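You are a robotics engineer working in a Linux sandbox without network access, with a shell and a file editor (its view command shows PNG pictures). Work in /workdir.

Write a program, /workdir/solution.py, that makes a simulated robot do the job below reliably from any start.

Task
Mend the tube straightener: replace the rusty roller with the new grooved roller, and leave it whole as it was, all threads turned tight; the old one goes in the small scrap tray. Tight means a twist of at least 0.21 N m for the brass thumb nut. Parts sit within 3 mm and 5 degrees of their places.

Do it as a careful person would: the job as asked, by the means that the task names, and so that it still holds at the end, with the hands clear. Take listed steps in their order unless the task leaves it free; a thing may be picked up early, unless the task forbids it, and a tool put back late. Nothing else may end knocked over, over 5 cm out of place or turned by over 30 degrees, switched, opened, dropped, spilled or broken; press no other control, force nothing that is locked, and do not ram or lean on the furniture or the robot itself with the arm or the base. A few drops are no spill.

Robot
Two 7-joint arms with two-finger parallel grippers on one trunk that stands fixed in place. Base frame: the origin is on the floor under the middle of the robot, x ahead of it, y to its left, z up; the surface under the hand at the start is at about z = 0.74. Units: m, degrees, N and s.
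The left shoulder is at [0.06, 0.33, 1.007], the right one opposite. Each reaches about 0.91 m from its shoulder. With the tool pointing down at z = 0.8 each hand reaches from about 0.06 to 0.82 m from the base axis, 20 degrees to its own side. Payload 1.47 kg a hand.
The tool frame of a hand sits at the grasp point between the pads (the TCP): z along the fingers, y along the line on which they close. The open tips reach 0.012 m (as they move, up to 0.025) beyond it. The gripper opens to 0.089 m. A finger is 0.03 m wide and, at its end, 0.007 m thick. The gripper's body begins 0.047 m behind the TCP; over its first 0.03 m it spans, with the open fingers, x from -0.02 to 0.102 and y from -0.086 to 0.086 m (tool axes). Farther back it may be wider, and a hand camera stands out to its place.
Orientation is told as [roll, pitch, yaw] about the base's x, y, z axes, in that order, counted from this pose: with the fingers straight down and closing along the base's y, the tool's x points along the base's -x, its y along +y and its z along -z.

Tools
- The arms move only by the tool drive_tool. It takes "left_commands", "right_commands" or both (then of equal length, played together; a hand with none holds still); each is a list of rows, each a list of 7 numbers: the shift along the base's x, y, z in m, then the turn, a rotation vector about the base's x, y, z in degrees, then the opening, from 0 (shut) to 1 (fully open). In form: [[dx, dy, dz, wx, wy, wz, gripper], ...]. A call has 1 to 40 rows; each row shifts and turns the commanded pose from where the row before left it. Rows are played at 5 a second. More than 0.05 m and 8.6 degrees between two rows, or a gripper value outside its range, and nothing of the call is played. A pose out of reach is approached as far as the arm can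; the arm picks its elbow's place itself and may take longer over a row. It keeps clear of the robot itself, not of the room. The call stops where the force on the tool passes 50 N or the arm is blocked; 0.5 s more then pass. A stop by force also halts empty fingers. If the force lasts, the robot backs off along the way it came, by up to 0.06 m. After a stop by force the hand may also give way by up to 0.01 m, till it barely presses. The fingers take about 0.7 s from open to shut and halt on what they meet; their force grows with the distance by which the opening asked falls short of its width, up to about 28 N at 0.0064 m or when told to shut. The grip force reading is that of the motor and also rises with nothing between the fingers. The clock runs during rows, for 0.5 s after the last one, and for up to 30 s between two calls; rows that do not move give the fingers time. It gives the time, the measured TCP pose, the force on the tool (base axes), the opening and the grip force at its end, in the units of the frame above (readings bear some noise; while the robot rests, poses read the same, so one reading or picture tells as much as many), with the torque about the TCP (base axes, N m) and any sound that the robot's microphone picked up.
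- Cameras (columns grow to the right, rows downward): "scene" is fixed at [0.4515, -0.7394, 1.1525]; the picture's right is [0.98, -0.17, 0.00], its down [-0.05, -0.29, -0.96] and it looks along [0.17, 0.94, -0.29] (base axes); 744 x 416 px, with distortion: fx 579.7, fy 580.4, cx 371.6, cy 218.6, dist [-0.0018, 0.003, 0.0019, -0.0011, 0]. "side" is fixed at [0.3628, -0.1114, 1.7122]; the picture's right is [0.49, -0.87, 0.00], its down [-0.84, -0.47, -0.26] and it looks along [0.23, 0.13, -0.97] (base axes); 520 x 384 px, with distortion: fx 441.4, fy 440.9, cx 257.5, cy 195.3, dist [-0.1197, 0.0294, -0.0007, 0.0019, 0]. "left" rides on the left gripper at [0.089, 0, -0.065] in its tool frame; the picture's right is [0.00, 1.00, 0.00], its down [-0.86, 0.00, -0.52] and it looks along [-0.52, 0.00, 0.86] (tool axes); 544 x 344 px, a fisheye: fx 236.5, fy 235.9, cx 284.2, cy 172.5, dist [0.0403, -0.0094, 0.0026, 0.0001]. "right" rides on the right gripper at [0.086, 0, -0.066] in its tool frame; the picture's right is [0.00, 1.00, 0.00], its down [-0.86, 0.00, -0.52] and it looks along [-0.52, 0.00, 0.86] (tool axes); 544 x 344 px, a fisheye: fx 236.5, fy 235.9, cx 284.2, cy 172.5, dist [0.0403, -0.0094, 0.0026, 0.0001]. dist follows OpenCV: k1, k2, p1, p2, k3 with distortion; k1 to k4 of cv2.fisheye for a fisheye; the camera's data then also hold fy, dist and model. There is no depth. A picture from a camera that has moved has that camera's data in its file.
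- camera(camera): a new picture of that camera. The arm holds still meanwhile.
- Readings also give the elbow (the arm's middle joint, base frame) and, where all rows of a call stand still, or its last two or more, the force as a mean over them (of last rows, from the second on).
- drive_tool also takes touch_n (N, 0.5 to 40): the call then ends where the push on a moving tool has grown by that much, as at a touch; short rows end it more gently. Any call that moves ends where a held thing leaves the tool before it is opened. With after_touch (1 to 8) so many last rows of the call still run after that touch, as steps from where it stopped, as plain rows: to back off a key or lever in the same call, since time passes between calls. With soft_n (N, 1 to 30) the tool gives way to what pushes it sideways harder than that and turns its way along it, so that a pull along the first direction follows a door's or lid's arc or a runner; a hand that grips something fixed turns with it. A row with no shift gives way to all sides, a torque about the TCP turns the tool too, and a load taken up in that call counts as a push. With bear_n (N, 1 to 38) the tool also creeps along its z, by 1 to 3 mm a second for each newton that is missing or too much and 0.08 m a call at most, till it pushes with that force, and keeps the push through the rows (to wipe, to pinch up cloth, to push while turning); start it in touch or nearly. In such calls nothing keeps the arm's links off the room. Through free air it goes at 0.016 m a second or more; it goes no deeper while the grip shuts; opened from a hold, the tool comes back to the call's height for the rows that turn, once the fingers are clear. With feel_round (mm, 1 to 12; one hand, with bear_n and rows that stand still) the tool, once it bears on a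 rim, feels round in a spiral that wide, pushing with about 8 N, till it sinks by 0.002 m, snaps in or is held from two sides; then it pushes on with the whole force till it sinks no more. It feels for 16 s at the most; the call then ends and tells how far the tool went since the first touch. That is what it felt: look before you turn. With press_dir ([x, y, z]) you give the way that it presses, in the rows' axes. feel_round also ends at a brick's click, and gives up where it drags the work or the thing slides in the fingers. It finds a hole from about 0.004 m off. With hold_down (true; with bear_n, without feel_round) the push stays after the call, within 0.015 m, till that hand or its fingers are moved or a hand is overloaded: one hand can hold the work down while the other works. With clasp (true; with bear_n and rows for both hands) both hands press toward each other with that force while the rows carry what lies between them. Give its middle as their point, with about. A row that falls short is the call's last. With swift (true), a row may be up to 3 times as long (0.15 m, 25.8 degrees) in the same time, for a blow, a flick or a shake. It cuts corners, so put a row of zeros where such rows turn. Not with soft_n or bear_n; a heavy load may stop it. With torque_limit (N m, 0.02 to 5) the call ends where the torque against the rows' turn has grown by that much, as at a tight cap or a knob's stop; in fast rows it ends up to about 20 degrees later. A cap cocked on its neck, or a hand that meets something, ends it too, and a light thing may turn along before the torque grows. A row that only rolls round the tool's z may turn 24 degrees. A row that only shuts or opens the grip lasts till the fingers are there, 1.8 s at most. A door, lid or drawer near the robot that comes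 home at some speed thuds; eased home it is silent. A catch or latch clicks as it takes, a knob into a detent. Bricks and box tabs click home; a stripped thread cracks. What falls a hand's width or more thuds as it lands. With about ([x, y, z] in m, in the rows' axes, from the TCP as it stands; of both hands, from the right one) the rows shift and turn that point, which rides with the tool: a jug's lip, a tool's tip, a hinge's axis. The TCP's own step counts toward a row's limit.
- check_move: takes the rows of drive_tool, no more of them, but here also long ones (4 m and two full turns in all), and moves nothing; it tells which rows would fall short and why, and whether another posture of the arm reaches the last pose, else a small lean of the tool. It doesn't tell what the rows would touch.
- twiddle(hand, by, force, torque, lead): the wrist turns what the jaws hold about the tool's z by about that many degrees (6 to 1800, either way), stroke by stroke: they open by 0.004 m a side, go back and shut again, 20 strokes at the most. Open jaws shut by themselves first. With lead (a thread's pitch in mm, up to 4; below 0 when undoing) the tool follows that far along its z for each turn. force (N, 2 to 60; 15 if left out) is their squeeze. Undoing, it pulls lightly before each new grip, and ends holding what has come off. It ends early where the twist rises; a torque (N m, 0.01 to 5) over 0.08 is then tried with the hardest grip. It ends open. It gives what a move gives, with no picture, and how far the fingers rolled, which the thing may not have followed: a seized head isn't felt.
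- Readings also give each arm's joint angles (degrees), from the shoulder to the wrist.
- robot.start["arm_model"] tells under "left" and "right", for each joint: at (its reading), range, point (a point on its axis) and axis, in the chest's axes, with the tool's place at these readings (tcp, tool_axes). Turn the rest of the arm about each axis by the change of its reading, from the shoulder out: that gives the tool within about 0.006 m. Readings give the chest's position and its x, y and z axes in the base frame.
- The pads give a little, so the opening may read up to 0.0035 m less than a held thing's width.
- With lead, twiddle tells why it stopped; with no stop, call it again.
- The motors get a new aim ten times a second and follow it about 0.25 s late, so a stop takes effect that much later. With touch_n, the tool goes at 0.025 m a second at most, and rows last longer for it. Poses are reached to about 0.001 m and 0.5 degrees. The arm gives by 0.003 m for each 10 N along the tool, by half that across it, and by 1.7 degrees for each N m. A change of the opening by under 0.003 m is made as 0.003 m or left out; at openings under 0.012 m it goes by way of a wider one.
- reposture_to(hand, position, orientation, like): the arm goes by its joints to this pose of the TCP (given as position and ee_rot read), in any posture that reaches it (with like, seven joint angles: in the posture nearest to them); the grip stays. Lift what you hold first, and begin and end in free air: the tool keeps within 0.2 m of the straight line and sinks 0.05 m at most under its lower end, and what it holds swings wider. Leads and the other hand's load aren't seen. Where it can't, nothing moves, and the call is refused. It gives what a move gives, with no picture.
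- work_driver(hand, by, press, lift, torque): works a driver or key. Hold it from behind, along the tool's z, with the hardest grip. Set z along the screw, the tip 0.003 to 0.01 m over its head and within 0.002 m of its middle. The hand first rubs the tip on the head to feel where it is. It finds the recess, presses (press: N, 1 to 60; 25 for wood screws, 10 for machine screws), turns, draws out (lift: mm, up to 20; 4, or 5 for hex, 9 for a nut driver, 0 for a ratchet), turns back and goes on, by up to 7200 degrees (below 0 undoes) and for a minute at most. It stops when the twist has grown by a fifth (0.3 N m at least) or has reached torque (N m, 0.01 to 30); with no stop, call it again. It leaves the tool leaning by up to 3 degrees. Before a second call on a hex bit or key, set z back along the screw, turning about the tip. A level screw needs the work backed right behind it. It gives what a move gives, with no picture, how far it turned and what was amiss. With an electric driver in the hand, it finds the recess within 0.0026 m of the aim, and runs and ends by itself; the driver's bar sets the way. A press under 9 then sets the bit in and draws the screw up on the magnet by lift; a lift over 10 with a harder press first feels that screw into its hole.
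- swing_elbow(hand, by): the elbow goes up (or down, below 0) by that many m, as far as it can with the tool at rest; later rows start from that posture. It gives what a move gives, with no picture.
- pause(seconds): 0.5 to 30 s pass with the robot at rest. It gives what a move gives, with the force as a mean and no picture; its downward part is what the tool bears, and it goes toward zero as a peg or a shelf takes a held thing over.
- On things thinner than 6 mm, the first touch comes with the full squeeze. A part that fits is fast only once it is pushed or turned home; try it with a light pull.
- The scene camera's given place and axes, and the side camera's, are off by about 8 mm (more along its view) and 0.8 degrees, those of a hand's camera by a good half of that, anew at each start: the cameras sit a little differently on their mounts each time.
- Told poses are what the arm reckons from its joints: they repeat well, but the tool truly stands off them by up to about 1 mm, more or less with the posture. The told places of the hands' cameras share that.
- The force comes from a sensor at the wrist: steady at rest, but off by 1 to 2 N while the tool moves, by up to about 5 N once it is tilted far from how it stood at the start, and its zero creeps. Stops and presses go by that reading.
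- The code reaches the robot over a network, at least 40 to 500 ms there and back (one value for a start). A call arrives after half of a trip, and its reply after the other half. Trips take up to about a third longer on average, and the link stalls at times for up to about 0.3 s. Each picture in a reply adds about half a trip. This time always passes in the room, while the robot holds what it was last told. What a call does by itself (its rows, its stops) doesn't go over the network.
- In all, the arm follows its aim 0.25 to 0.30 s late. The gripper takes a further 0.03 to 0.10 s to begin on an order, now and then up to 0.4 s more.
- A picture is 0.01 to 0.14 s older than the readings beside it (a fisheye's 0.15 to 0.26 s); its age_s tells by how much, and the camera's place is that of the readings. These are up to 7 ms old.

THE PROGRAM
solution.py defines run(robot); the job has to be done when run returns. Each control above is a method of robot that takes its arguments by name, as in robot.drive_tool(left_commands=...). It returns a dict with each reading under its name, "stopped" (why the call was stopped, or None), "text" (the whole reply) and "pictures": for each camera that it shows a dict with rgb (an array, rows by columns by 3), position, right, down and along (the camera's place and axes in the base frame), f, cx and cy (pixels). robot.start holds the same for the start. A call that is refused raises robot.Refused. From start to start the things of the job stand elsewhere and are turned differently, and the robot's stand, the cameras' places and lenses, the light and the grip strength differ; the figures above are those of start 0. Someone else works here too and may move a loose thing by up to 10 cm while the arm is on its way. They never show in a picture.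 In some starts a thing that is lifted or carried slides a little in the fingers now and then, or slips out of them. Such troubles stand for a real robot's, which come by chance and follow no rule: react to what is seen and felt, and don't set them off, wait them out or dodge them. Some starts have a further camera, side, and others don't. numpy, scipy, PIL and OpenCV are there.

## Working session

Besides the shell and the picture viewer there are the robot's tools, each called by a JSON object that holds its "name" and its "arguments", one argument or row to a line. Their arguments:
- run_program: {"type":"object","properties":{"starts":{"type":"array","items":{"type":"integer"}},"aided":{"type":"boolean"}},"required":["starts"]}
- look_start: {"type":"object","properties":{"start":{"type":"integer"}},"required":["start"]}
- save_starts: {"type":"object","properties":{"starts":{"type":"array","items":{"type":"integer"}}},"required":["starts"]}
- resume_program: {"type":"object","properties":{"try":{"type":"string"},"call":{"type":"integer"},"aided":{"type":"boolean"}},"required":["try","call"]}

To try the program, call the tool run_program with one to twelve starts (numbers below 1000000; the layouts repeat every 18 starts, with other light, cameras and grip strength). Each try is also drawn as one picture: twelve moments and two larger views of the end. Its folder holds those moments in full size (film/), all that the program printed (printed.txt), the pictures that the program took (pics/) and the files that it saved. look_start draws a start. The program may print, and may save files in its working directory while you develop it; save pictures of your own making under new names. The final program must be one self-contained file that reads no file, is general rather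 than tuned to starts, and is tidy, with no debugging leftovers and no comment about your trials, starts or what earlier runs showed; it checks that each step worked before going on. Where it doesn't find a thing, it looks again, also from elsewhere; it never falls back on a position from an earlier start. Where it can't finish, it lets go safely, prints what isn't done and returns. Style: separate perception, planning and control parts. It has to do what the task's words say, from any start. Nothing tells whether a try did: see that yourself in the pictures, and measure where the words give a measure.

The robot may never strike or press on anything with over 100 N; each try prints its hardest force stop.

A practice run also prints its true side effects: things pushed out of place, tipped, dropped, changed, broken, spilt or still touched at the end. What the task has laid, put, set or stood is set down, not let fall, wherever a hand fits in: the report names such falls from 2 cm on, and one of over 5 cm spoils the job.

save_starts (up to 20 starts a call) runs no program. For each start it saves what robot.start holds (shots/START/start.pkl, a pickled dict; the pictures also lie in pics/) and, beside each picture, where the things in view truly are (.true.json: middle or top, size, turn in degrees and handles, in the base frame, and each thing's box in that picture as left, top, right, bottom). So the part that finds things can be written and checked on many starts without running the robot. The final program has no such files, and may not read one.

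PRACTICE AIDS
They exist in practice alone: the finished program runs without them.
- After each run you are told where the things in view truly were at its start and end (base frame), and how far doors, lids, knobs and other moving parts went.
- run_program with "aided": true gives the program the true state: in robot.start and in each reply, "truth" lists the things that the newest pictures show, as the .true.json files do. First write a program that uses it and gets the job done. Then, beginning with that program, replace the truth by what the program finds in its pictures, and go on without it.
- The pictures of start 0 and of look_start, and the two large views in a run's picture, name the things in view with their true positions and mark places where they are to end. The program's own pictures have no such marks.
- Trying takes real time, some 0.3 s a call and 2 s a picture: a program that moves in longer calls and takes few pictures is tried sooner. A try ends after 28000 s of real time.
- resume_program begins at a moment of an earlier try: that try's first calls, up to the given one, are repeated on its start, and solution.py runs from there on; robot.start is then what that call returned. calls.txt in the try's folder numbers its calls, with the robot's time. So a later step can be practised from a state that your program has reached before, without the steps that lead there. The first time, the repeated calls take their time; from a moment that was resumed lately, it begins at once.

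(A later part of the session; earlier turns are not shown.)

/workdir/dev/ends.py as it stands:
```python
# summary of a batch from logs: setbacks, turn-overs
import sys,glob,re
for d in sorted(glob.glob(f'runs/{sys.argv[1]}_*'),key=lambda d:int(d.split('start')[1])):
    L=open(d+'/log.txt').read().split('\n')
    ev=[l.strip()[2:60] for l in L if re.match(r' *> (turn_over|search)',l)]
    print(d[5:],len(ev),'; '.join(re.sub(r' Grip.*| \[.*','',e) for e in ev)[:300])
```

{"name": "run_program", "arguments": {
  "starts": [43,57,60,48,51,59,65,67,68,69],
  "aided": true
}}

```text
start 43: the program ran to its end; ended at 903 s after 399 calls; force stops 0; side effects: none; picture: runs/020_start43/film.png
truly, at the start (base frame, m): grooved roller middle [0.614, -0.002, 0.783], turned -90.0 degrees; grooved roller middle [0.716, -0.248, 0.752], turned 26.0 degrees; grooved roller middle [0.614, -0.146, 0.783], turned -90.0 degrees; grooved roller middle [0.663, -0.038, 0.783], turned -90.0 degrees; grooved roller middle [0.663, -0.11, 0.783], turned -90.0 degrees; long tie bar middle [0.614, -0.074, 0.801], turned -90.0 degrees; short tie bar middle [0.663, -0.074, 0.801], turned -90.0 degrees; brass thumb nut middle [0.614, -0.002, 0.813], turned -90.0 degrees; brass thumb nut middle [0.614, -0.146, 0.813], turned -90.0 degrees; brass thumb nut middle [0.663, -0.038, 0.813], turned -90.0 degrees; brass thumb nut middle [0.663, -0.11, 0.813], turned -90.0 degrees; rusty roller middle [0.614, -0.074, 0.783], turned -90.0 degrees; strt scrap top [0.631, 0.181, 0.744], turned -63.0 degrees; small scrap tray middle [0.631, 0.181, 0.758], turned -63.0 degrees
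truly, at the end (base frame, m): grooved roller middle [0.614, -0.002, 0.783], turned -90.0 degrees; grooved roller middle [0.614, -0.074, 0.783], turned -124.0 degrees; grooved roller middle [0.614, -0.146, 0.783], turned -90.0 degrees; grooved roller middle [0.663, -0.038, 0.783], turned -90.0 degrees; grooved roller middle [0.663, -0.11, 0.783], turned -90.0 degrees; long tie bar middle [0.614, -0.074, 0.801], turned -90.0 degrees; short tie bar middle [0.663, -0.074, 0.801], turned -90.0 degrees; brass thumb nut middle [0.613, -0.002, 0.813], turned 24.0 degrees; brass thumb nut middle [0.614, -0.146, 0.813], turned -175.0 degrees; brass thumb nut middle [0.663, -0.038, 0.813], turned -100.0 degrees; brass thumb nut middle [0.663, -0.11, 0.813], turned -101.0 degrees; rusty roller middle [0.631, 0.183, 0.756], turned 150.0 degrees; strt scrap top [0.631, 0.181, 0.744], turned -63.0 degrees
The new roller is in, all nuts are tight and the rusty roller is in the tray.

start 57: the program ran to its end; ended at 982 s after 409 calls; force stops 0; side effects: none; picture: runs/020_start57/film.png
truly, at the start (base frame, m): grooved roller middle [0.563, 0.048, 0.783], turned -90.0 degrees; grooved roller middle [0.628, -0.251, 0.752], turned -156.0 degrees; grooved roller middle [0.564, -0.096, 0.783], turned -90.0 degrees; grooved roller middle [0.612, 0.012, 0.783], turned -90.0 degrees; grooved roller middle [0.613, -0.06, 0.783], turned -90.0 degrees; long tie bar middle [0.564, -0.024, 0.801], turned -90.0 degrees; short tie bar middle [0.613, -0.024, 0.801], turned -90.0 degrees; brass thumb nut middle [0.563, 0.048, 0.813], turned -90.0 degrees; brass thumb nut middle [0.564, -0.096, 0.813], turned -90.0 degrees; brass thumb nut middle [0.612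, 0.012, 0.813], turned -90.0 degrees; brass thumb nut middle [0.613, -0.06, 0.813], turned -90.0 degrees; rusty roller middle [0.564, -0.024, 0.783], turned -90.0 degrees; strt scrap top [0.62, 0.239, 0.744], turned -80.0 degrees; small scrap tray middle [0.62, 0.239, 0.758], turned -80.0 degrees
truly, at the end (base frame, m): grooved roller middle [0.563, 0.048, 0.783], turned -90.0 degrees; grooved roller middle [0.564, -0.024, 0.783], turned 56.0 degrees; grooved roller middle [0.564, -0.096, 0.783], turned -90.0 degrees; grooved roller middle [0.612, 0.012, 0.783], turned -90.0 degrees; grooved roller middle [0.613, -0.06, 0.783], turned -90.0 degrees; long tie bar middle [0.564, -0.023, 0.801], turned -90.0 degrees; short tie bar middle [0.613, -0.024, 0.801], turned -90.0 degrees; brass thumb nut middle [0.563, 0.048, 0.813], turned -155.0 degrees; brass thumb nut middle [0.564, -0.096, 0.813], turned 26.0 degrees; brass thumb nut middle [0.612, 0.012, 0.813], turned -98.0 degrees; brass thumb nut middle [0.613, -0.06, 0.813], turned -102.0 degrees; rusty roller middle [0.619, 0.239, 0.756], turned 136.0 degrees; strt scrap top [0.62, 0.239, 0.744], turned -80.0 degrees; small scrap tray middle [0.62, 0.239, 0.758], turned -80.0 degrees
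Trying again: the right hand was stopped: stopped in row 7 (right hand): the held thing left the tool; the commanded pose is now the measured one
Trying again: the right hand was stopped: stopped in row 11 (right hand): the held thing left the tool; the commanded pose is now the measured one
The new roller is in, all nuts are tight and the rusty roller is in the tray.

start 60: the program ran to its end; ended at 939 s after 428 calls; force stops 0; side effects: none; picture: runs/020_start60/film.png
truly, at the start (base frame, m): grooved roller middle [0.564, -0.102, 0.783], turned -90.0 degrees; grooved roller middle [0.675, -0.418, 0.752], turned -73.0 degrees; grooved roller middle [0.564, -0.246, 0.783], turned -90.0 degrees; grooved roller middle [0.613, -0.138, 0.783], turned -90.0 degrees; grooved roller middle [0.613, -0.21, 0.783], turned -90.0 degrees; long tie bar middle [0.564, -0.174, 0.801], turned -90.0 degrees; short tie bar middle [0.613, -0.174, 0.801], turned -90.0 degrees; brass thumb nut middle [0.564, -0.102, 0.813], turned -90.0 degrees; brass thumb nut middle [0.564, -0.246, 0.813], turned -90.0 degrees; brass thumb nut middle [0.613, -0.138, 0.813], turned -90.0 degrees; brass thumb nut middle [0.613, -0.21, 0.813], turned -90.0 degrees; rusty roller middle [0.564, -0.174, 0.783], turned -90.0 degrees; strt scrap top [0.563, 0.094, 0.744], turned -80.0 degrees; small scrap tray middle [0.563, 0.094, 0.758], turned -80.0 degrees; leaflet middle [0.831, -0.11, 0.873], turned -93.0 degrees
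truly, at the end (base frame, m): grooved roller middle [0.564, -0.102, 0.783], turned -90.0 degrees; grooved roller middle [0.564, -0.174, 0.783], turned 137.0 degrees; grooved roller middle [0.564, -0.246, 0.783], turned -90.0 degrees; grooved roller middle [0.613, -0.138, 0.783], turned -90.0 degrees; grooved roller middle [0.613, -0.21, 0.783], turned -90.0 degrees; long tie bar middle [0.564, -0.174, 0.801], turned -90.0 degrees; short tie bar middle [0.613, -0.174, 0.801], turned -90.0 degrees; brass thumb nut middle [0.564, -0.102, 0.813], turned 22.0 degrees; brass thumb nut middle [0.564, -0.246, 0.813], turned 6.0 degrees; brass thumb nut middle [0.613, -0.138, 0.813], turned -97.0 degrees; brass thumb nut middle [0.613, -0.21, 0.813], turned -101.0 degrees; rusty roller middle [0.563, 0.095, 0.756], turned -45.0 degrees; strt scrap top [0.563, 0.094, 0.744], turned -80.0 degrees
Trying again: the right hand was stopped: stopped in row 3 (right hand): the held thing left the tool; the commanded pose is now the measured one
The new roller is in, all nuts are tight and the rusty roller is in the tray.

start 48: the program ran to its end; ended at 928 s after 397 calls; force stops 0; side effects: none; picture: runs/020_start48/film.png
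truly, at the start (base frame, m): grooved roller middle [0.564, -0.052, 0.783], turned -90.0 degrees; grooved roller middle [0.533, -0.421, 0.752], turned -156.0 degrees; grooved roller middle [0.564, -0.196, 0.783], turned -90.0 degrees; grooved roller middle [0.613, -0.088, 0.783], turned -90.0 degrees; grooved roller middle [0.613, -0.16, 0.783], turned -90.0 degrees; long tie bar middle [0.564, -0.124, 0.801], turned -90.0 degrees; short tie bar middle [0.613, -0.124, 0.801], turned -90.0 degrees; brass thumb nut middle [0.564, -0.052, 0.813], turned -90.0 degrees; brass thumb nut middle [0.564, -0.196, 0.813], turned -90.0 degrees; brass thumb nut middle [0.613, -0.088, 0.813], turned -90.0 degrees; brass thumb nut middle [0.613, -0.16, 0.813], turned -90.0 degrees; rusty roller middle [0.564, -0.124, 0.783], turned -90.0 degrees; strt scrap top [0.629, 0.128, 0.744], turned -96.0 degrees; small scrap tray middle [0.629, 0.128, 0.758], turned -96.0 degrees
truly, at the end (base frame, m): grooved roller middle [0.564, -0.052, 0.783], turned -90.0 degrees; grooved roller middle [0.564, -0.124, 0.783], turned 114.0 degrees; grooved roller middle [0.564, -0.196, 0.783], turned -90.0 degrees; grooved roller middle [0.613, -0.088, 0.783], turned -90.0 degrees; grooved roller middle [0.613, -0.16, 0.783], turned -90.0 degrees; long tie bar middle [0.564, -0.124, 0.801], turned -90.0 degrees; short tie bar middle [0.613, -0.124, 0.801], turned -90.0 degrees; brass thumb nut middle [0.564, -0.052, 0.813], turned -165.0 degrees; brass thumb nut middle [0.564, -0.196, 0.813], turned -173.0 degrees; brass thumb nut middle [0.613, -0.088, 0.813], turned -101.0 degrees; brass thumb nut middle [0.613, -0.16, 0.813], turned -102.0 degrees; rusty roller middle [0.631, 0.129, 0.756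], turned 120.0 degrees; strt scrap top [0.629, 0.128, 0.744], turned -96.0 degrees
The new roller is in, all nuts are tight and the rusty roller is in the tray.

start 51: the program ran to its end; ended at 980 s after 418 calls; force stops 0; side effects: none; picture: runs/020_start51/film.png
truly, at the start (base frame, m): grooved roller middle [0.613, 0.098, 0.783], turned -90.0 degrees; grooved roller middle [0.71, -0.152, 0.752], turned -78.0 degrees; grooved roller middle [0.613, -0.046, 0.783], turned -90.0 degrees; grooved roller middle [0.662, 0.062, 0.783], turned -90.0 degrees; grooved roller middle [0.662, -0.01, 0.783], turned -90.0 degrees; long tie bar middle [0.613, 0.026, 0.801], turned -90.0 degrees; short tie bar middle [0.662, 0.026, 0.801], turned -90.0 degrees; brass thumb nut middle [0.613, 0.098, 0.813], turned -90.0 degrees; brass thumb nut middle [0.613, -0.046, 0.813], turned -90.0 degrees; brass thumb nut middle [0.662, 0.062, 0.813], turned -90.0 degrees; brass thumb nut middle [0.662, -0.01, 0.813], turned -90.0 degrees; rusty roller middle [0.613, 0.026, 0.783], turned -90.0 degrees; strt scrap top [0.631, 0.29, 0.744], turned -99.0 degrees; small scrap tray middle [0.631, 0.29, 0.758], turned -99.0 degrees
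truly, at the end (base frame, m): grooved roller middle [0.613, 0.098, 0.783], turned -90.0 degrees; grooved roller middle [0.614, 0.026, 0.783], turned -167.0 degrees; grooved roller middle [0.613, -0.046, 0.783], turned -90.0 degrees; grooved roller middle [0.662, 0.062, 0.783], turned -90.0 degrees; grooved roller middle [0.662, -0.01, 0.783], turned -90.0 degrees; long tie bar middle [0.614, 0.026, 0.801], turned -90.0 degrees; short tie bar middle [0.662, 0.026, 0.801], turned -90.0 degrees; brass thumb nut middle [0.613, 0.098, 0.813], turned 116.0 degrees; brass thumb nut middle [0.613, -0.046, 0.813], turned -146.0 degrees; brass thumb nut middle [0.662, 0.062, 0.813], turned -100.0 degrees; brass thumb nut middle [0.662, -0.01, 0.813], turned -101.0 degrees; rusty roller middle [0.631, 0.293, 0.756], turned -135.0 degrees; strt scrap top [0.631, 0.29, 0.744], turned -99.0 degrees; small scrap tray middle [0.631, 0.29, 0.758], turned -99.0 degrees
Trying again: the fingers missed the new roller
The new roller is in, all nuts are tight and the rusty roller is in the tray.

start 59: the program ran to its end; ended at 963 s after 403 calls; force stops 0; side effects: none; picture: runs/020_start59/film.png
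truly, at the start (base frame, m): grooved roller middle [0.613, 0.098, 0.783], turned -90.0 degrees; grooved roller middle [0.59, -0.162, 0.752], turned -157.0 degrees; grooved roller middle [0.614, -0.046, 0.783], turned -90.0 degrees; grooved roller middle [0.662, 0.062, 0.783], turned -90.0 degrees; grooved roller middle [0.663, -0.01, 0.783], turned -90.0 degrees; long tie bar middle [0.613, 0.026, 0.801], turned -90.0 degrees; short tie bar middle [0.662, 0.026, 0.801], turned -90.0 degrees; brass thumb nut middle [0.613, 0.098, 0.813], turned -90.0 degrees; brass thumb nut middle [0.614, -0.046, 0.813], turned -90.0 degrees; brass thumb nut middle [0.662, 0.062, 0.813], turned -90.0 degrees; brass thumb nut middle [0.663, -0.01, 0.813], turned -90.0 degrees; rusty roller middle [0.613, 0.026, 0.783], turned -90.0 degrees; strt scrap top [0.692, 0.3, 0.744], turned -57.0 degrees; small scrap tray middle [0.692, 0.3, 0.758], turned -57.0 degrees
truly, at the end (base frame, m): grooved roller middle [0.613, 0.098, 0.783], turned -90.0 degrees; grooved roller middle [0.614, 0.026, 0.783], turned 80.0 degrees; grooved roller middle [0.614, -0.046, 0.783], turned -90.0 degrees; grooved roller middle [0.662, 0.062, 0.783], turned -90.0 degrees; grooved roller middle [0.663, -0.01, 0.783], turned -90.0 degrees; long tie bar middle [0.614, 0.026, 0.801], turned -90.0 degrees; short tie bar middle [0.662, 0.026, 0.801], turned -90.0 degrees; brass thumb nut middle [0.613, 0.098, 0.813], turned -55.0 degrees; brass thumb nut middle [0.614, -0.046, 0.813], turned -174.0 degrees; brass thumb nut middle [0.662, 0.062, 0.813], turned -100.0 degrees; brass thumb nut middle [0.663, -0.01, 0.813], turned -101.0 degrees; rusty roller middle [0.687, 0.297, 0.756], turned 120.0 degrees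; strt scrap top [0.692, 0.3, 0.744], turned -57.0 degrees
The new roller is in, all nuts are tight and the rusty roller is in the tray.

start 65: the program ran to its end; ended at 932 s after 395 calls; force stops 0; side effects: none; picture: runs/020_start65/film.png
truly, at the start (base frame, m): grooved roller middle [0.564, -0.002, 0.783], turned -90.0 degrees; grooved roller middle [0.439, -0.134, 0.752], turned -115.0 degrees; grooved roller middle [0.564, -0.146, 0.783], turned -90.0 degrees; grooved roller middle [0.613, -0.038, 0.783], turned -90.0 degrees; grooved roller middle [0.613, -0.11, 0.783], turned -90.0 degrees; long tie bar middle [0.564, -0.074, 0.801], turned -90.0 degrees; short tie bar middle [0.613, -0.074, 0.801], turned -90.0 degrees; brass thumb nut middle [0.564, -0.002, 0.813], turned -90.0 degrees; brass thumb nut middle [0.564, -0.146, 0.813], turned -90.0 degrees; brass thumb nut middle [0.613, -0.038, 0.813], turned -90.0 degrees; brass thumb nut middle [0.613, -0.11, 0.813], turned -90.0 degrees; rusty roller middle [0.564, -0.074, 0.783], turned -90.0 degrees; strt scrap top [0.513, 0.182, 0.744], turned -61.0 degrees; small scrap tray middle [0.513, 0.182, 0.758], turned -61.0 degrees
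truly, at the end (base frame, m): grooved roller middle [0.564, -0.002, 0.783], turned -90.0 degrees; grooved roller middle [0.564, -0.074, 0.783], turned -26.0 degrees; grooved roller middle [0.564, -0.146, 0.783], turned -90.0 degrees; grooved roller middle [0.613, -0.038, 0.783], turned -90.0 degrees; grooved roller middle [0.613, -0.11, 0.783], turned -90.0 degrees; long tie bar middle [0.564, -0.073, 0.801], turned -90.0 degrees; short tie bar middle [0.613, -0.074, 0.801], turned -90.0 degrees; brass thumb nut middle [0.563, -0.002, 0.813], turned -143.0 degrees; brass thumb nut middle [0.564, -0.146, 0.813], turned -146.0 degrees; brass thumb nut middle [0.613, -0.038, 0.813], turned -99.0 degrees; brass thumb nut middle [0.613, -0.11, 0.813], turned -102.0 degrees; rusty roller middle [0.512, 0.18, 0.756], turned -15.0 degrees; strt scrap top [0.513, 0.182, 0.744], turned -61.0 degrees; small scrap tray middle [0.513, 0.182, 0.758], turned -61.0 degrees
The new roller is in, all nuts are tight and the rusty roller is in the tray.

start 67: the program ran to its end; ended at 983 s after 409 calls; force stops 0; side effects: none; picture: runs/020_start67/film.png
truly, at the start (base frame, m): grooved roller middle [0.613, 0.098, 0.783], turned -90.0 degrees; grooved roller middle [0.756, -0.108, 0.752], turned -178.0 degrees; grooved roller middle [0.613, -0.046, 0.783], turned -90.0 degrees; grooved roller middle [0.662, 0.062, 0.783], turned -90.0 degrees; grooved roller middle [0.662, -0.01, 0.783], turned -90.0 degrees; long tie bar middle [0.613, 0.026, 0.801], turned -90.0 degrees; short tie bar middle [0.662, 0.026, 0.801], turned -90.0 degrees; brass thumb nut middle [0.613, 0.098, 0.813], turned -90.0 degrees; brass thumb nut middle [0.613,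 -0.046, 0.813], turned -90.0 degrees; brass thumb nut middle [0.662, 0.062, 0.813], turned -90.0 degrees; brass thumb nut middle [0.662, -0.01, 0.813], turned -90.0 degrees; rusty roller middle [0.613, 0.026, 0.783], turned -90.0 degrees; strt scrap top [0.559, 0.255, 0.744], turned -81.0 degrees; small scrap tray middle [0.559, 0.255, 0.758], turned -81.0 degrees
truly, at the end (base frame, m): grooved roller middle [0.613, 0.098, 0.783], turned -90.0 degrees; grooved roller middle [0.614, 0.026, 0.783], turned 123.0 degrees; grooved roller middle [0.613, -0.046, 0.783], turned -90.0 degrees; grooved roller middle [0.662, 0.062, 0.783], turned -90.0 degrees; grooved roller middle [0.662, -0.01, 0.783], turned -90.0 degrees; long tie bar middle [0.614, 0.027, 0.801], turned -90.0 degrees; short tie bar middle [0.662, 0.026, 0.801], turned -90.0 degrees; brass thumb nut middle [0.614, 0.098, 0.813], turned 131.0 degrees; brass thumb nut middle [0.614, -0.046, 0.813], turned -175.0 degrees; brass thumb nut middle [0.662, 0.062, 0.813], turned -101.0 degrees; brass thumb nut middle [0.662, -0.01, 0.813], turned -100.0 degrees; rusty roller middle [0.56, 0.254, 0.756], turned 135.0 degrees; strt scrap top [0.56, 0.255, 0.744], turned -81.0 degrees; small scrap tray middle [0.56, 0.255, 0.758], turned -81.0 degrees
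The new roller is in, all nuts are tight and the rusty roller is in the tray.

start 68: the program ran to its end; ended at 952 s after 413 calls; force stops 0; side effects: none; picture: runs/020_start68/film.png
truly, at the start (base frame, m): grooved roller middle [0.563, 0.048, 0.783], turned -90.0 degrees; grooved roller middle [0.708, 0.019, 0.752], turned 145.0 degrees; grooved roller middle [0.564, -0.096, 0.783], turned -90.0 degrees; grooved roller middle [0.612, 0.012, 0.783], turned -90.0 degrees; grooved roller middle [0.613, -0.06, 0.783], turned -90.0 degrees; long tie bar middle [0.564, -0.024, 0.801], turned -90.0 degrees; short tie bar middle [0.613, -0.024, 0.801], turned -90.0 degrees; brass thumb nut middle [0.563, 0.048, 0.813], turned -90.0 degrees; brass thumb nut middle [0.564, -0.096, 0.813], turned -90.0 degrees; brass thumb nut middle [0.612, 0.012, 0.813], turned -90.0 degrees; brass thumb nut middle [0.613, -0.06, 0.813], turned -90.0 degrees; rusty roller middle [0.564, -0.024, 0.783], turned -90.0 degrees; strt scrap top [0.564, 0.247, 0.744], turned -69.0 degrees; small scrap tray middle [0.564, 0.247, 0.758], turned -69.0 degrees
truly, at the end (base frame, m): grooved roller middle [0.563, 0.048, 0.783], turned -90.0 degrees; grooved roller middle [0.564, -0.024, 0.783], turned -35.0 degrees; grooved roller middle [0.564, -0.096, 0.783], turned -90.0 degrees; grooved roller middle [0.612, 0.012, 0.783], turned -90.0 degrees; grooved roller middle [0.613, -0.06, 0.783], turned -90.0 degrees; long tie bar middle [0.564, -0.023, 0.801], turned -90.0 degrees; short tie bar middle [0.613, -0.024, 0.801], turned -90.0 degrees; brass thumb nut middle [0.563, 0.048, 0.813], turned -152.0 degrees; brass thumb nut middle [0.564, -0.096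, 0.813], turned -175.0 degrees; brass thumb nut middle [0.612, 0.012, 0.813], turned -101.0 degrees; brass thumb nut middle [0.613, -0.06, 0.813], turned -101.0 degrees; rusty roller middle [0.564, 0.249, 0.756], turned 150.0 degrees; strt scrap top [0.564, 0.247, 0.744], turned -69.0 degrees; small scrap tray middle [0.564, 0.247, 0.758], turned -69.0 degrees
The new roller is in, all nuts are tight and the rusty roller is in the tray.

start 69: the program ran to its end; ended at 60 s after 33 calls; force stops 0; side effects: none; picture: runs/020_start69/film.png
truly, at the start (base frame, m): grooved roller middle [0.613, 0.098, 0.783], turned -90.0 degrees; grooved roller middle [0.71, -0.151, 0.752], turned -78.0 degrees; grooved roller middle [0.614, -0.046, 0.783], turned -90.0 degrees; grooved roller middle [0.662, 0.062, 0.783], turned -90.0 degrees; grooved roller middle [0.663, -0.01, 0.783], turned -90.0 degrees; long tie bar middle [0.613, 0.026, 0.801], turned -90.0 degrees; short tie bar middle [0.662, 0.026, 0.801], turned -90.0 degrees; brass thumb nut middle [0.613, 0.098, 0.813], turned -90.0 degrees; brass thumb nut middle [0.614, -0.046, 0.813], turned -90.0 degrees; brass thumb nut middle [0.662, 0.062, 0.813], turned -90.0 degrees; brass thumb nut middle [0.663, -0.01, 0.813], turned -90.0 degrees; rusty roller middle [0.613, 0.026, 0.783], turned -90.0 degrees; strt scrap top [0.631, 0.291, 0.744], turned -99.0 degrees; small scrap tray middle [0.631, 0.291, 0.758], turned -99.0 degrees
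truly, at the end (base frame, m): grooved roller middle [0.613, 0.098, 0.783], turned -90.0 degrees; grooved roller middle [0.71, -0.151, 0.752], turned -78.0 degrees; grooved roller middle [0.614, -0.046, 0.783], turned -90.0 degrees; grooved roller middle [0.662, 0.062, 0.783], turned -90.0 degrees; grooved roller middle [0.663, -0.01, 0.783], turned -90.0 degrees; long tie bar middle [0.613, 0.026, 0.801], turned -90.0 degrees; short tie bar middle [0.662, 0.026, 0.801], turned -90.0 degrees; brass thumb nut middle [0.613, 0.098, 0.813], turned -90.0 degrees; brass thumb nut middle [0.614, -0.046, 0.813], turned -90.0 degrees; brass thumb nut middle [0.662, 0.062, 0.813], turned -90.0 degrees; brass thumb nut middle [0.663, -0.01, 0.813], turned -90.0 degrees; rusty roller middle [0.613, 0.026, 0.783], turned -90.0 degrees; strt scrap top [0.631, 0.291, 0.744], turned -99.0 degrees; small scrap tray middle [0.631, 0.291, 0.758], turned -99.0 degrees
Stopped: the left camera could not be calibrated
Not done: find the straightener, the tray and the new roller; take off the nuts and the tie bar; put the rusty roller in the tray; fit the new roller and the tie bar; screw all nuts tight; see that the rusty roller is still in the tray
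```

```bash
cd /workdir; ls; wc -l src2/*.py; cat runs/020_start69/log.txt | head -60; cat runs/020_start69/printed.txt; python dev/ends.py 020
```

```text
build.sh
dev
pics
runs
shots
solution.py
src
src2
src2_v1
src2_v2
start0
tools_truth.py
view
  134 src2/a_head.py
  132 src2/b_models.py
  230 src2/c_perception.py
  191 src2/d_scene.py
  160 src2/e_planning.py
  165 src2/f_control.py
  408 src2/g_job.py
 1420 total
> survey
  = spot_base -> True <0.6100 0.0250 0.7400 y-0.0 l0.0>
  > calibrate left
    #1 t6 r n10  p [0.329, -0.4007, 1.0268] e [0.2, -0.2, -29.9] F [0.0, -0.1, 0.1] Mz 0.01 gap 0.0888 gf 0.0 q [49, -60, -40, 139, -34, 93, -126]  
    #2 t8 l n0 {'position': [0.5398999999999999, 0.1501, 0.9871000000000001], 'orientation': [0.0, 0.0, 45.00000000000001], 'like': [5.556045219583467, 15, 15, 100, 0, 70, -114.44395478041653]} p [0.5406, 0.1502, 0.9874] e [0.1, 0.0, 45.1] F [-0.1, 0.1, -0.2] Mz 0.0 gap 0.0888 gf 0.1 q [5, 8, 16, 104, -2, 68, -113]  
    #4 t10 l n5  p [0.6255, 0.1034, 0.9389] e [-0.3, 0.1, 24.8] F [0.1, 0.3, 0.1] Mz 0.01 gap 0.0888 gf 0.0 q [8, 30, 18, 83, -9, 69, -128]  
    * look 6 grooved[0.613, 0.098, 0.783]/0 brass[0.613, 0.098, 0.813]/0
    #8 t15 l n4  p [0.648, 0.031, 0.8753] e [-0.2, -0.1, 19.9] F [-0.4, 0.5, -0.1] Mz 0.0 gap 0.0888 gf 0.0 q [15, 44, 18, 70, -14, 68, -126]  
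    * look 10 short[0.662, 0.026, 0.801]/0
    #12 t21 l n10  p [0.6285, 0.0442, 0.8758] e [-0.2, -0.1, 95.2] F [-0.5, -0.1, 0.0] Mz 0.0 gap 0.0888 gf 0.1 q [23, 37, 6, 80, -4, 63, -56]  
    * look 14 long[0.613, 0.026, 0.801]/0 rusty[0.613, 0.026, 0.783]/0
    #16 t27 l n10  p [0.6118, 0.0286, 0.8761] e [0.2, 0.1, 169.8] F [0.1, 0.1, 0.0] Mz 0.01 gap 0.0888 gf 0.1 q [33, 36, -6, 82, 4, 62, 16]  
    * look 18 long[0.613, 0.026, 0.801]/0 rusty[0.613, 0.026, 0.783]/0
    = calibrate -> None <0.6100 0.0250 0.7400 y-0.0 l0.0>
    #20 t34 l n7  p [0.616, 0.0125, 0.8755] e [0.2, -0.1, -139.9] F [-0.3, -0.1, 0.1] Mz 0.0 gap 0.0888 gf 0.1 q [40, 39, -14, 78, 10, 64, 64]  
    * look 22 long[0.613, 0.026, 0.801]/0 rusty[0.613, 0.026, 0.783]/0
    #24 t40 l n12  p [0.6171, 0.0386, 0.8746] e [-0.2, 0.1, 129.9] F [-0.1, 0.1, 0.0] Mz 0.01 gap 0.0888 gf 0.0 q [28, 36, 0, 82, 0, 62, -22]  
    * look 26 long[0.613, 0.026, 0.801]/0 rusty[0.613, 0.026, 0.783]/0
    #28 t46 l n10  p [0.6406, 0.0394, 0.8757] e [-0.2, -0.1, 54.9] F [-0.5, 0.1, 0.3] Mz 0.0 gap 0.0888 gf 0.0 q [17, 41, 14, 75, -10, 65, -93]  
    * look 30 short[0.662, 0.026, 0.801]/0
    = calibrate -> None <0.6100 0.0250 0.7400 y-0.0 l0.0>
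  ! calibrate Trouble('the left camera could not be calibrated')
! survey Trouble('the left camera could not be calibrated')
> clear_hands
  #31 t52 l n1  p [0.6406, 0.0397, 0.8754] e [-0.1, -0.1, 55.1] F [-0.3, 0.3, 0.3] Mz 0.0 gap 0.0888 gf 0.0 q [17, 41, 14, 75, -10, 65, -93]  
  #32 t54 l n5  p [0.6406, 0.0402, 0.92] e [-0.2, -0.1, 55.1] F [-0.3, 0.4, 0.2] Mz 0.0 gap 0.0888 gf 0.1 q [17, 39, 14, 70, -10, 71, -94]  
  #33 t59 l n20  p [0.3306, 0.4002, 1.0285] e [0.1, 0.2, 30.0] F [-0.1, -0.4, 0.5] Mz 0.0 gap 0.0888 gf 0.0 q [-5, -40, -7, 141, -5, 79, -159]  
END
Stopped: the left camera could not be calibrated
Not done: find the straightener, the tray and the new roller; take off the nuts and the tie bar; put the rusty roller in the tray; fit the new roller and the tie bar; screw all nuts tight; see that the rusty roller is still in the tray
020_start43 0 
020_start48 0 
020_start51 1 search new roller
020_start57 2 search long tie bar; search new roller
020_start59 0 
020_start60 1 search thumb nut
020_start65 0 
020_start67 0 
020_start68 0 
020_start69 0 
```

```bash
cd /workdir; cat src2/a_head.py src2/b_models.py
```

```text
"""Mend the tube straightener: swap its rusty roller for the new one and do all nuts up tight.

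Models describe the parts, perception finds them in the hand cameras' pictures, planning picks
hands, grips and places, control moves the hands, and the job strings the steps together.
Lengths are in metres and angles in degrees, in the robot's base frame.
"""
import math
from dataclasses import dataclass

import cv2
import numpy as np
from scipy.spatial.transform import Rotation


class Trouble(Exception):
    """A step did not work."""


# ======================================================================================
# Geometry
# ======================================================================================

UP = np.array([0.0, 0.0, 1.0])
TOOL_DOWN = np.diag([-1.0, 1.0, -1.0])


def attitude(yaw, tilt=0.0):
    """A lean about y, then a turn about the vertical. A positive tilt raises a hand's camera."""
    return Rotation.from_euler("yz", [tilt, yaw], degrees=True)


def wrap(angle, period=360.0):
    return (angle + period / 2) % period - period / 2


def apart(a, b):
    """Level distance between two points."""
    return math.hypot(a[0] - b[0], a[1] - b[1])


@dataclass
class Pose:
    origin: np.ndarray
    axes: np.ndarray

    @staticmethod
    def level(x, y, z, yaw=0.0):
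        return Pose(np.array([x, y, z], float), attitude(yaw).as_matrix())

    @property
    def yaw(self):
        return math.degrees(math.atan2(-self.axes[0, 1], self.axes[1, 1]))

    @property
    def lean(self):
        return math.degrees(math.acos(min(1.0, abs(self.axes[2, 2]))))

    def place(self, points):
        return np.asarray(points, float) @ self.axes.T + self.origin

    def local(self, points):
        return (np.asarray(points, float) - self.origin) @ self.axes

    def at(self, x, y, z):
        return Pose(self.place([x, y, z]), self.axes)

    def carry(self, pose):
        """The base-frame pose of `pose`, which is given in this frame."""
        return Pose(self.place(pose.origin), self.axes @ pose.axes)

    def relative(self, pose):
        return Pose(self.local(pose.origin), self.axes.T @ pose.axes)

    def nudged(self, change):
        """This pose after a shift and a small turn (rotation vector, rad), both in its own axes."""
        return Pose(self.place(change[:3]), self.axes @ Rotation.from_rotvec(change[3:]).as_matrix())


@dataclass
class Solid:
    """A box (three half sizes) or a cylinder (radius and half height) about the middle of `pose`."""
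    pose: Pose
    half: tuple

    @property
    def top(self):
        return self.pose.origin[2] + self.half[-1]

    def distance(self, points):
        p = np.abs(self.pose.local(points))
        if len(self.half) == 2:
            p = np.stack([np.hypot(p[..., 0], p[..., 1]), p[..., 2]], -1)
        p = p - self.half
        return np.linalg.norm(np.maximum(p, 0), axis=-1) + np.minimum(p.max(-1), 0)

    def outline(self, spacing=0.008):
        """Points on its upright sides."""
        rim = circle(self.half[0], 0, 24) if len(self.half) == 2 else rectangle(self.half, 0, spacing, 0)
        return self.pose.place(np.vstack([rim[:, :3] + z * UP for z in spread(self.half[-1], spacing)]))


def distance_to(solids, points):
    nearest = np.full(np.shape(points)[:-1], np.inf)
    for solid in solids:
        nearest = np.minimum(nearest, solid.distance(points))
    return nearest


def spread(half, spacing):
    return np.linspace(-half, half, int(2 * half / spacing) + 2)


def circle(radius, z, count, middle=(0.0, 0.0)):
    """Points of a level circle, as rows of position and direction."""
    a = (np.arange(count) + 0.5) * 2 * np.pi / count
    c, s, o = np.cos(a), np.sin(a), np.zeros(count)
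    return np.stack([middle[0] + radius * c, middle[1] + radius * s, o + z, -s, c, o], -1)


def rings(radii, z, middle=(0.0, 0.0)):
    return np.vstack([circle(radius, z, 8 + int(1500 * radius), middle) for radius in radii])


def rectangle(half, z, spacing, corner=0.002, middle=(0.0, 0.0)):
    """Points of a level rectangle without its corners, as rows of position and direction."""
    rows = []
    for side in (-1, 1):
        rows += [[side * half[0], y, z, 0, side, 0] for y in spread(half[1] - corner, spacing)]
        rows += [[x, side * half[1], z, -side, 0, 0] for x in spread(half[0] - corner, spacing)]
    return np.array(rows, float) + [*middle, 0, 0, 0, 0]


def place_edges(pose, edges):
    return np.hstack([pose.place(edges[:, :3]), edges[:, 3:] @ pose.axes.T])


# ======================================================================================
# Models
# ======================================================================================

BENCH = 0.74
WORK_AREA = (0.62, 0.0, 0.30, 0.56)      # middle and half sizes of the bench within reach
FULL_GAP = 0.089

# The straightener's frame: origin on the bench under the middle pin of the long row,
# x toward the short row, y along the rows.
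LONG_ROW = [(0.0, -0.072), (0.0, 0.0), (0.0, 0.072)]
SHORT_ROW = [(0.049, -0.036), (0.049, 0.036)]
STUDS = [LONG_ROW[0], LONG_ROW[2], *SHORT_ROW]
BASE_MIDDLE = (0.0245, 0.0)
ROLLER_SEAT, BAR_SEAT, NUT_SEAT, STUD_TOP = 0.031, 0.056, 0.066, 0.079
LEDGES = (0.03, 0.055, 0.066)            # tops of the plate, the rollers and the bars
NUT_PITCH = 0.00125
THREAD = 6 * NUT_PITCH                   # how far a nut rises before it is free
NUT_TWIST = 0.30                         # N m, with a margin over what counts as tight


@dataclass(eq=False)
class Kind:
    """A sort of part as it stands or lies, in its own frame: origin in the middle of its foot, z up."""
    name: str
    half: tuple          # radius, or half width and half length
    height: float
    edges: np.ndarray    # edges that show from above
    pattern: list        # (colours, points) that tell it from its surroundings
    tips: float = 0.0    # how far over its foot the finger tips take it
    period: float = 0.0  # turn after which it looks the same; 0 if it is round
    body: tuple = ()     # solids within it that hide some of its edges
    clarity: float = 1.0     # how well a good picture of it matches
    tilts: tuple = (0, 20, 30, 45)      # leans of the tool with which it can be taken from the bench
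    tumbled: tuple = ()  # the other ways in which it may come to lie after a fall

    @property
    def width(self):
        return 2 * self.half[0]

    def solid(self, pose):
        return Solid(pose.at(0, 0, self.height / 2), (*self.half, self.height / 2))


def arches(radius, ys, axle, span):
    """Upper arcs of circles round a level axle along y, as rows of position and direction."""
    a = np.radians(np.linspace(-span, span, int(span * radius * 20)))
    s, c, o = np.sin(a), np.cos(a), np.zeros(len(a))
    return np.vstack([np.stack([radius * s, o + y, axle + radius * c, c, o, -s], -1) for y in ys])


def roller_kind(name, colours, rim_colours):
    on_rim = Kind(name, (0.023, 0.012), 0.046, arches(0.0228, (-0.0113, -0.0048, 0.0048, 0.0113), 0.023, 60),
                  [(rim_colours, arches(0.023, (-0.008, 0.008), 0.023, 40)), (("wood", "red"), rings([0.04], 0.02))],
                  tips=0.01, period=180.0, clarity=0.8, tilts=(0,))
    edges = np.vstack([circle(0.0228, 0.0233, 48), circle(0.01195, 0.024, 40), circle(0.0064, 0.024, 16)])
    return Kind(name, (0.023,), 0.024, edges, [(colours, rings([0.015, 0.018, 0.021], 0.024))],
                tips=0.003, tumbled=(on_rim,))


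def bar_kind(name, length, holes):
    half, colours = length / 2, ("black", "dark", "steel")
    on_edge = Kind(name, (0.005, half), 0.024, rectangle((0.0049, half), 0.024, 0.003),
                   [(colours, rectangle((0.002, half - 0.004), 0.024, 0.004)),
                    *[(("wood",), rectangle((0.002, half), 0.012, 0.004, middle=(x, 0))) for x in (-0.02, 0.02)]],
                   tips=0.019, period=180.0, tilts=(0,))
    edges = np.vstack([rectangle((0.0119, half - 0.0001), 0.01, 0.003),
                       *[circle(0.0043, 0.01, 20, (0.0, y)) for y in holes]])
    return Kind(name, (0.012, half), 0.01, edges, [(colours, rectangle((0.008, half - 0.004), 0.01, 0.004))],
                tips=0.0018, period=180.0, tumbled=(on_edge,))


def nut_kind(name):
    """A knurled disc on a narrow collar. On its rim, the collar points along y."""
    colours, bore = ("brass", "gold", "steel", "wood"), circle(0.0046, 0.015, 24)
    on_head = Kind(name, (0.015,), 0.015, np.vstack([circle(0.01485, 0.0092, 48), bore]),
                   [(colours, rings([0.01, 0.0125], 0.01))], tips=0.001, tilts=(-15,))
    axle = Pose(0.015 * UP, Rotation.from_euler("x", -90, degrees=True).as_matrix())
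    edges = np.vstack([circle(0.0145, -0.005, 48), circle(0.0145, 0.005, 48), circle(0.0073, 0.01, 32),
                       circle(0.0046, -0.005, 24), circle(0.0046, 0.01, 24)])
    inside = np.vstack([rings([0.007, 0.013], z) for z in (-0.004, 0.004)])
    on_rim = Kind(name, (0.015, 0.01), 0.03, place_edges(axle, edges),
                  [(("brass", "gold"), place_edges(axle, inside)), (("wood",), rings([0.027], 0.015))],
                  tips=0.005, period=360.0, clarity=0.65, tilts=(0,),
                  body=(Solid(axle, (0.0143, 0.0047)), Solid(axle.at(0, 0, 0.005), (0.0072, 0.0048))))
    return Kind(name, (0.015,), 0.015, np.vstack([circle(0.01485, 0.0142, 48), bore]),
                [(colours, rings([0.0075, 0.01, 0.0125], 0.015))], tips=0.003, tumbled=(on_head, on_rim))


def base_pattern():
    plate = np.vstack([rectangle((w, w + 0.05), 0.03, 0.006, middle=BASE_MIDDLE) for w in (0.04, 0.05)])
    bare = [min(apart(point, pin) for pin in LONG_ROW + SHORT_ROW) > 0.03 for point in plate]
    bars = [rectangle((0.005, 0.055), 0.066, 0.005), rectangle((0.005, 0.019), 0.066, 0.005, middle=(0.049, 0))]
    return [(("orange",), plate[bare]), (("black", "dark"), np.vstack(bars)),
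            (("brass", "gold"), np.vstack([rings([0.009], 0.081, stud) for stud in STUDS])),
            (("wood",), rectangle((0.08, 0.15), 0.015, 0.008, middle=BASE_MIDDLE))]


NEW_ROLLER = roller_kind("new roller", ("steel", "brass", "gold", "wood", "black"), ("steel", "black"))
RUSTY_ROLLER = roller_kind("rusty roller", ("rust", "dark", "red", "orange"), ("rust", "dark", "red", "orange"))
LONG_BAR = bar_kind("long tie bar", 0.176, (-0.072, 0.0, 0.072))
SHORT_BAR = bar_kind("short tie bar", 0.104, ())
NUT = nut_kind("thumb nut")
TRAY = Kind("scrap tray", (0.06, 0.075), 0.036, rectangle((0.06, 0.075), 0.0355, 0.005, 0.012),
            [(("red", "orange"), np.vstack([rectangle((0.054, 0.069), z, 0.006) for z in (0.005, 0.035)])),
             (("red",), rectangle((0.056, 0.071), 0.03, 0.006)),
             (("wood", "steel", "brass", "dark", "rust"), rectangle((0.075, 0.09), 0.018, 0.006))], period=180.0)
TRAY_FLOOR = 0.004
BASE = Kind("straightener", (0.0577, 0.1087), 0.03, rectangle((0.0577, 0.1087), 0.0277, 0.006, 0.01, BASE_MIDDLE),
            base_pattern(), period=360.0)


def tip_reach(gap):
    """How far the finger tips stand out beyond the tool point at this opening."""
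    return float(np.interp(gap, [0.024, 0.03, 0.046, 0.058, 0.075, 0.089],
                           [0.0254, 0.0248, 0.0235, 0.0215, 0.0175, 0.0124]))


def finger_solids(tool, gap):
    tip = tip_reach(gap)
    return [Solid(tool.at(0, side * (gap / 2 + thick), tip - back - long), (wide, thick, long))
            for side in (-1, 1)
            for wide, thick, back, long in ((0.016, 0.004, 0.0, 0.03), (0.016, 0.008, 0.018, 0.022),
                                            (0.018, 0.022, 0.044, 0.028))]


def hand_solids(tool, gap):
    """The fingers, the palm with its camera, and the wrist."""
    return finger_solids(tool, gap) + [Solid(tool.at(0.045, 0, -0.087), (0.065, 0.05, 0.04)),
                                       Solid(tool.at(0, 0, -0.2), (0.06, 0.1))]
```

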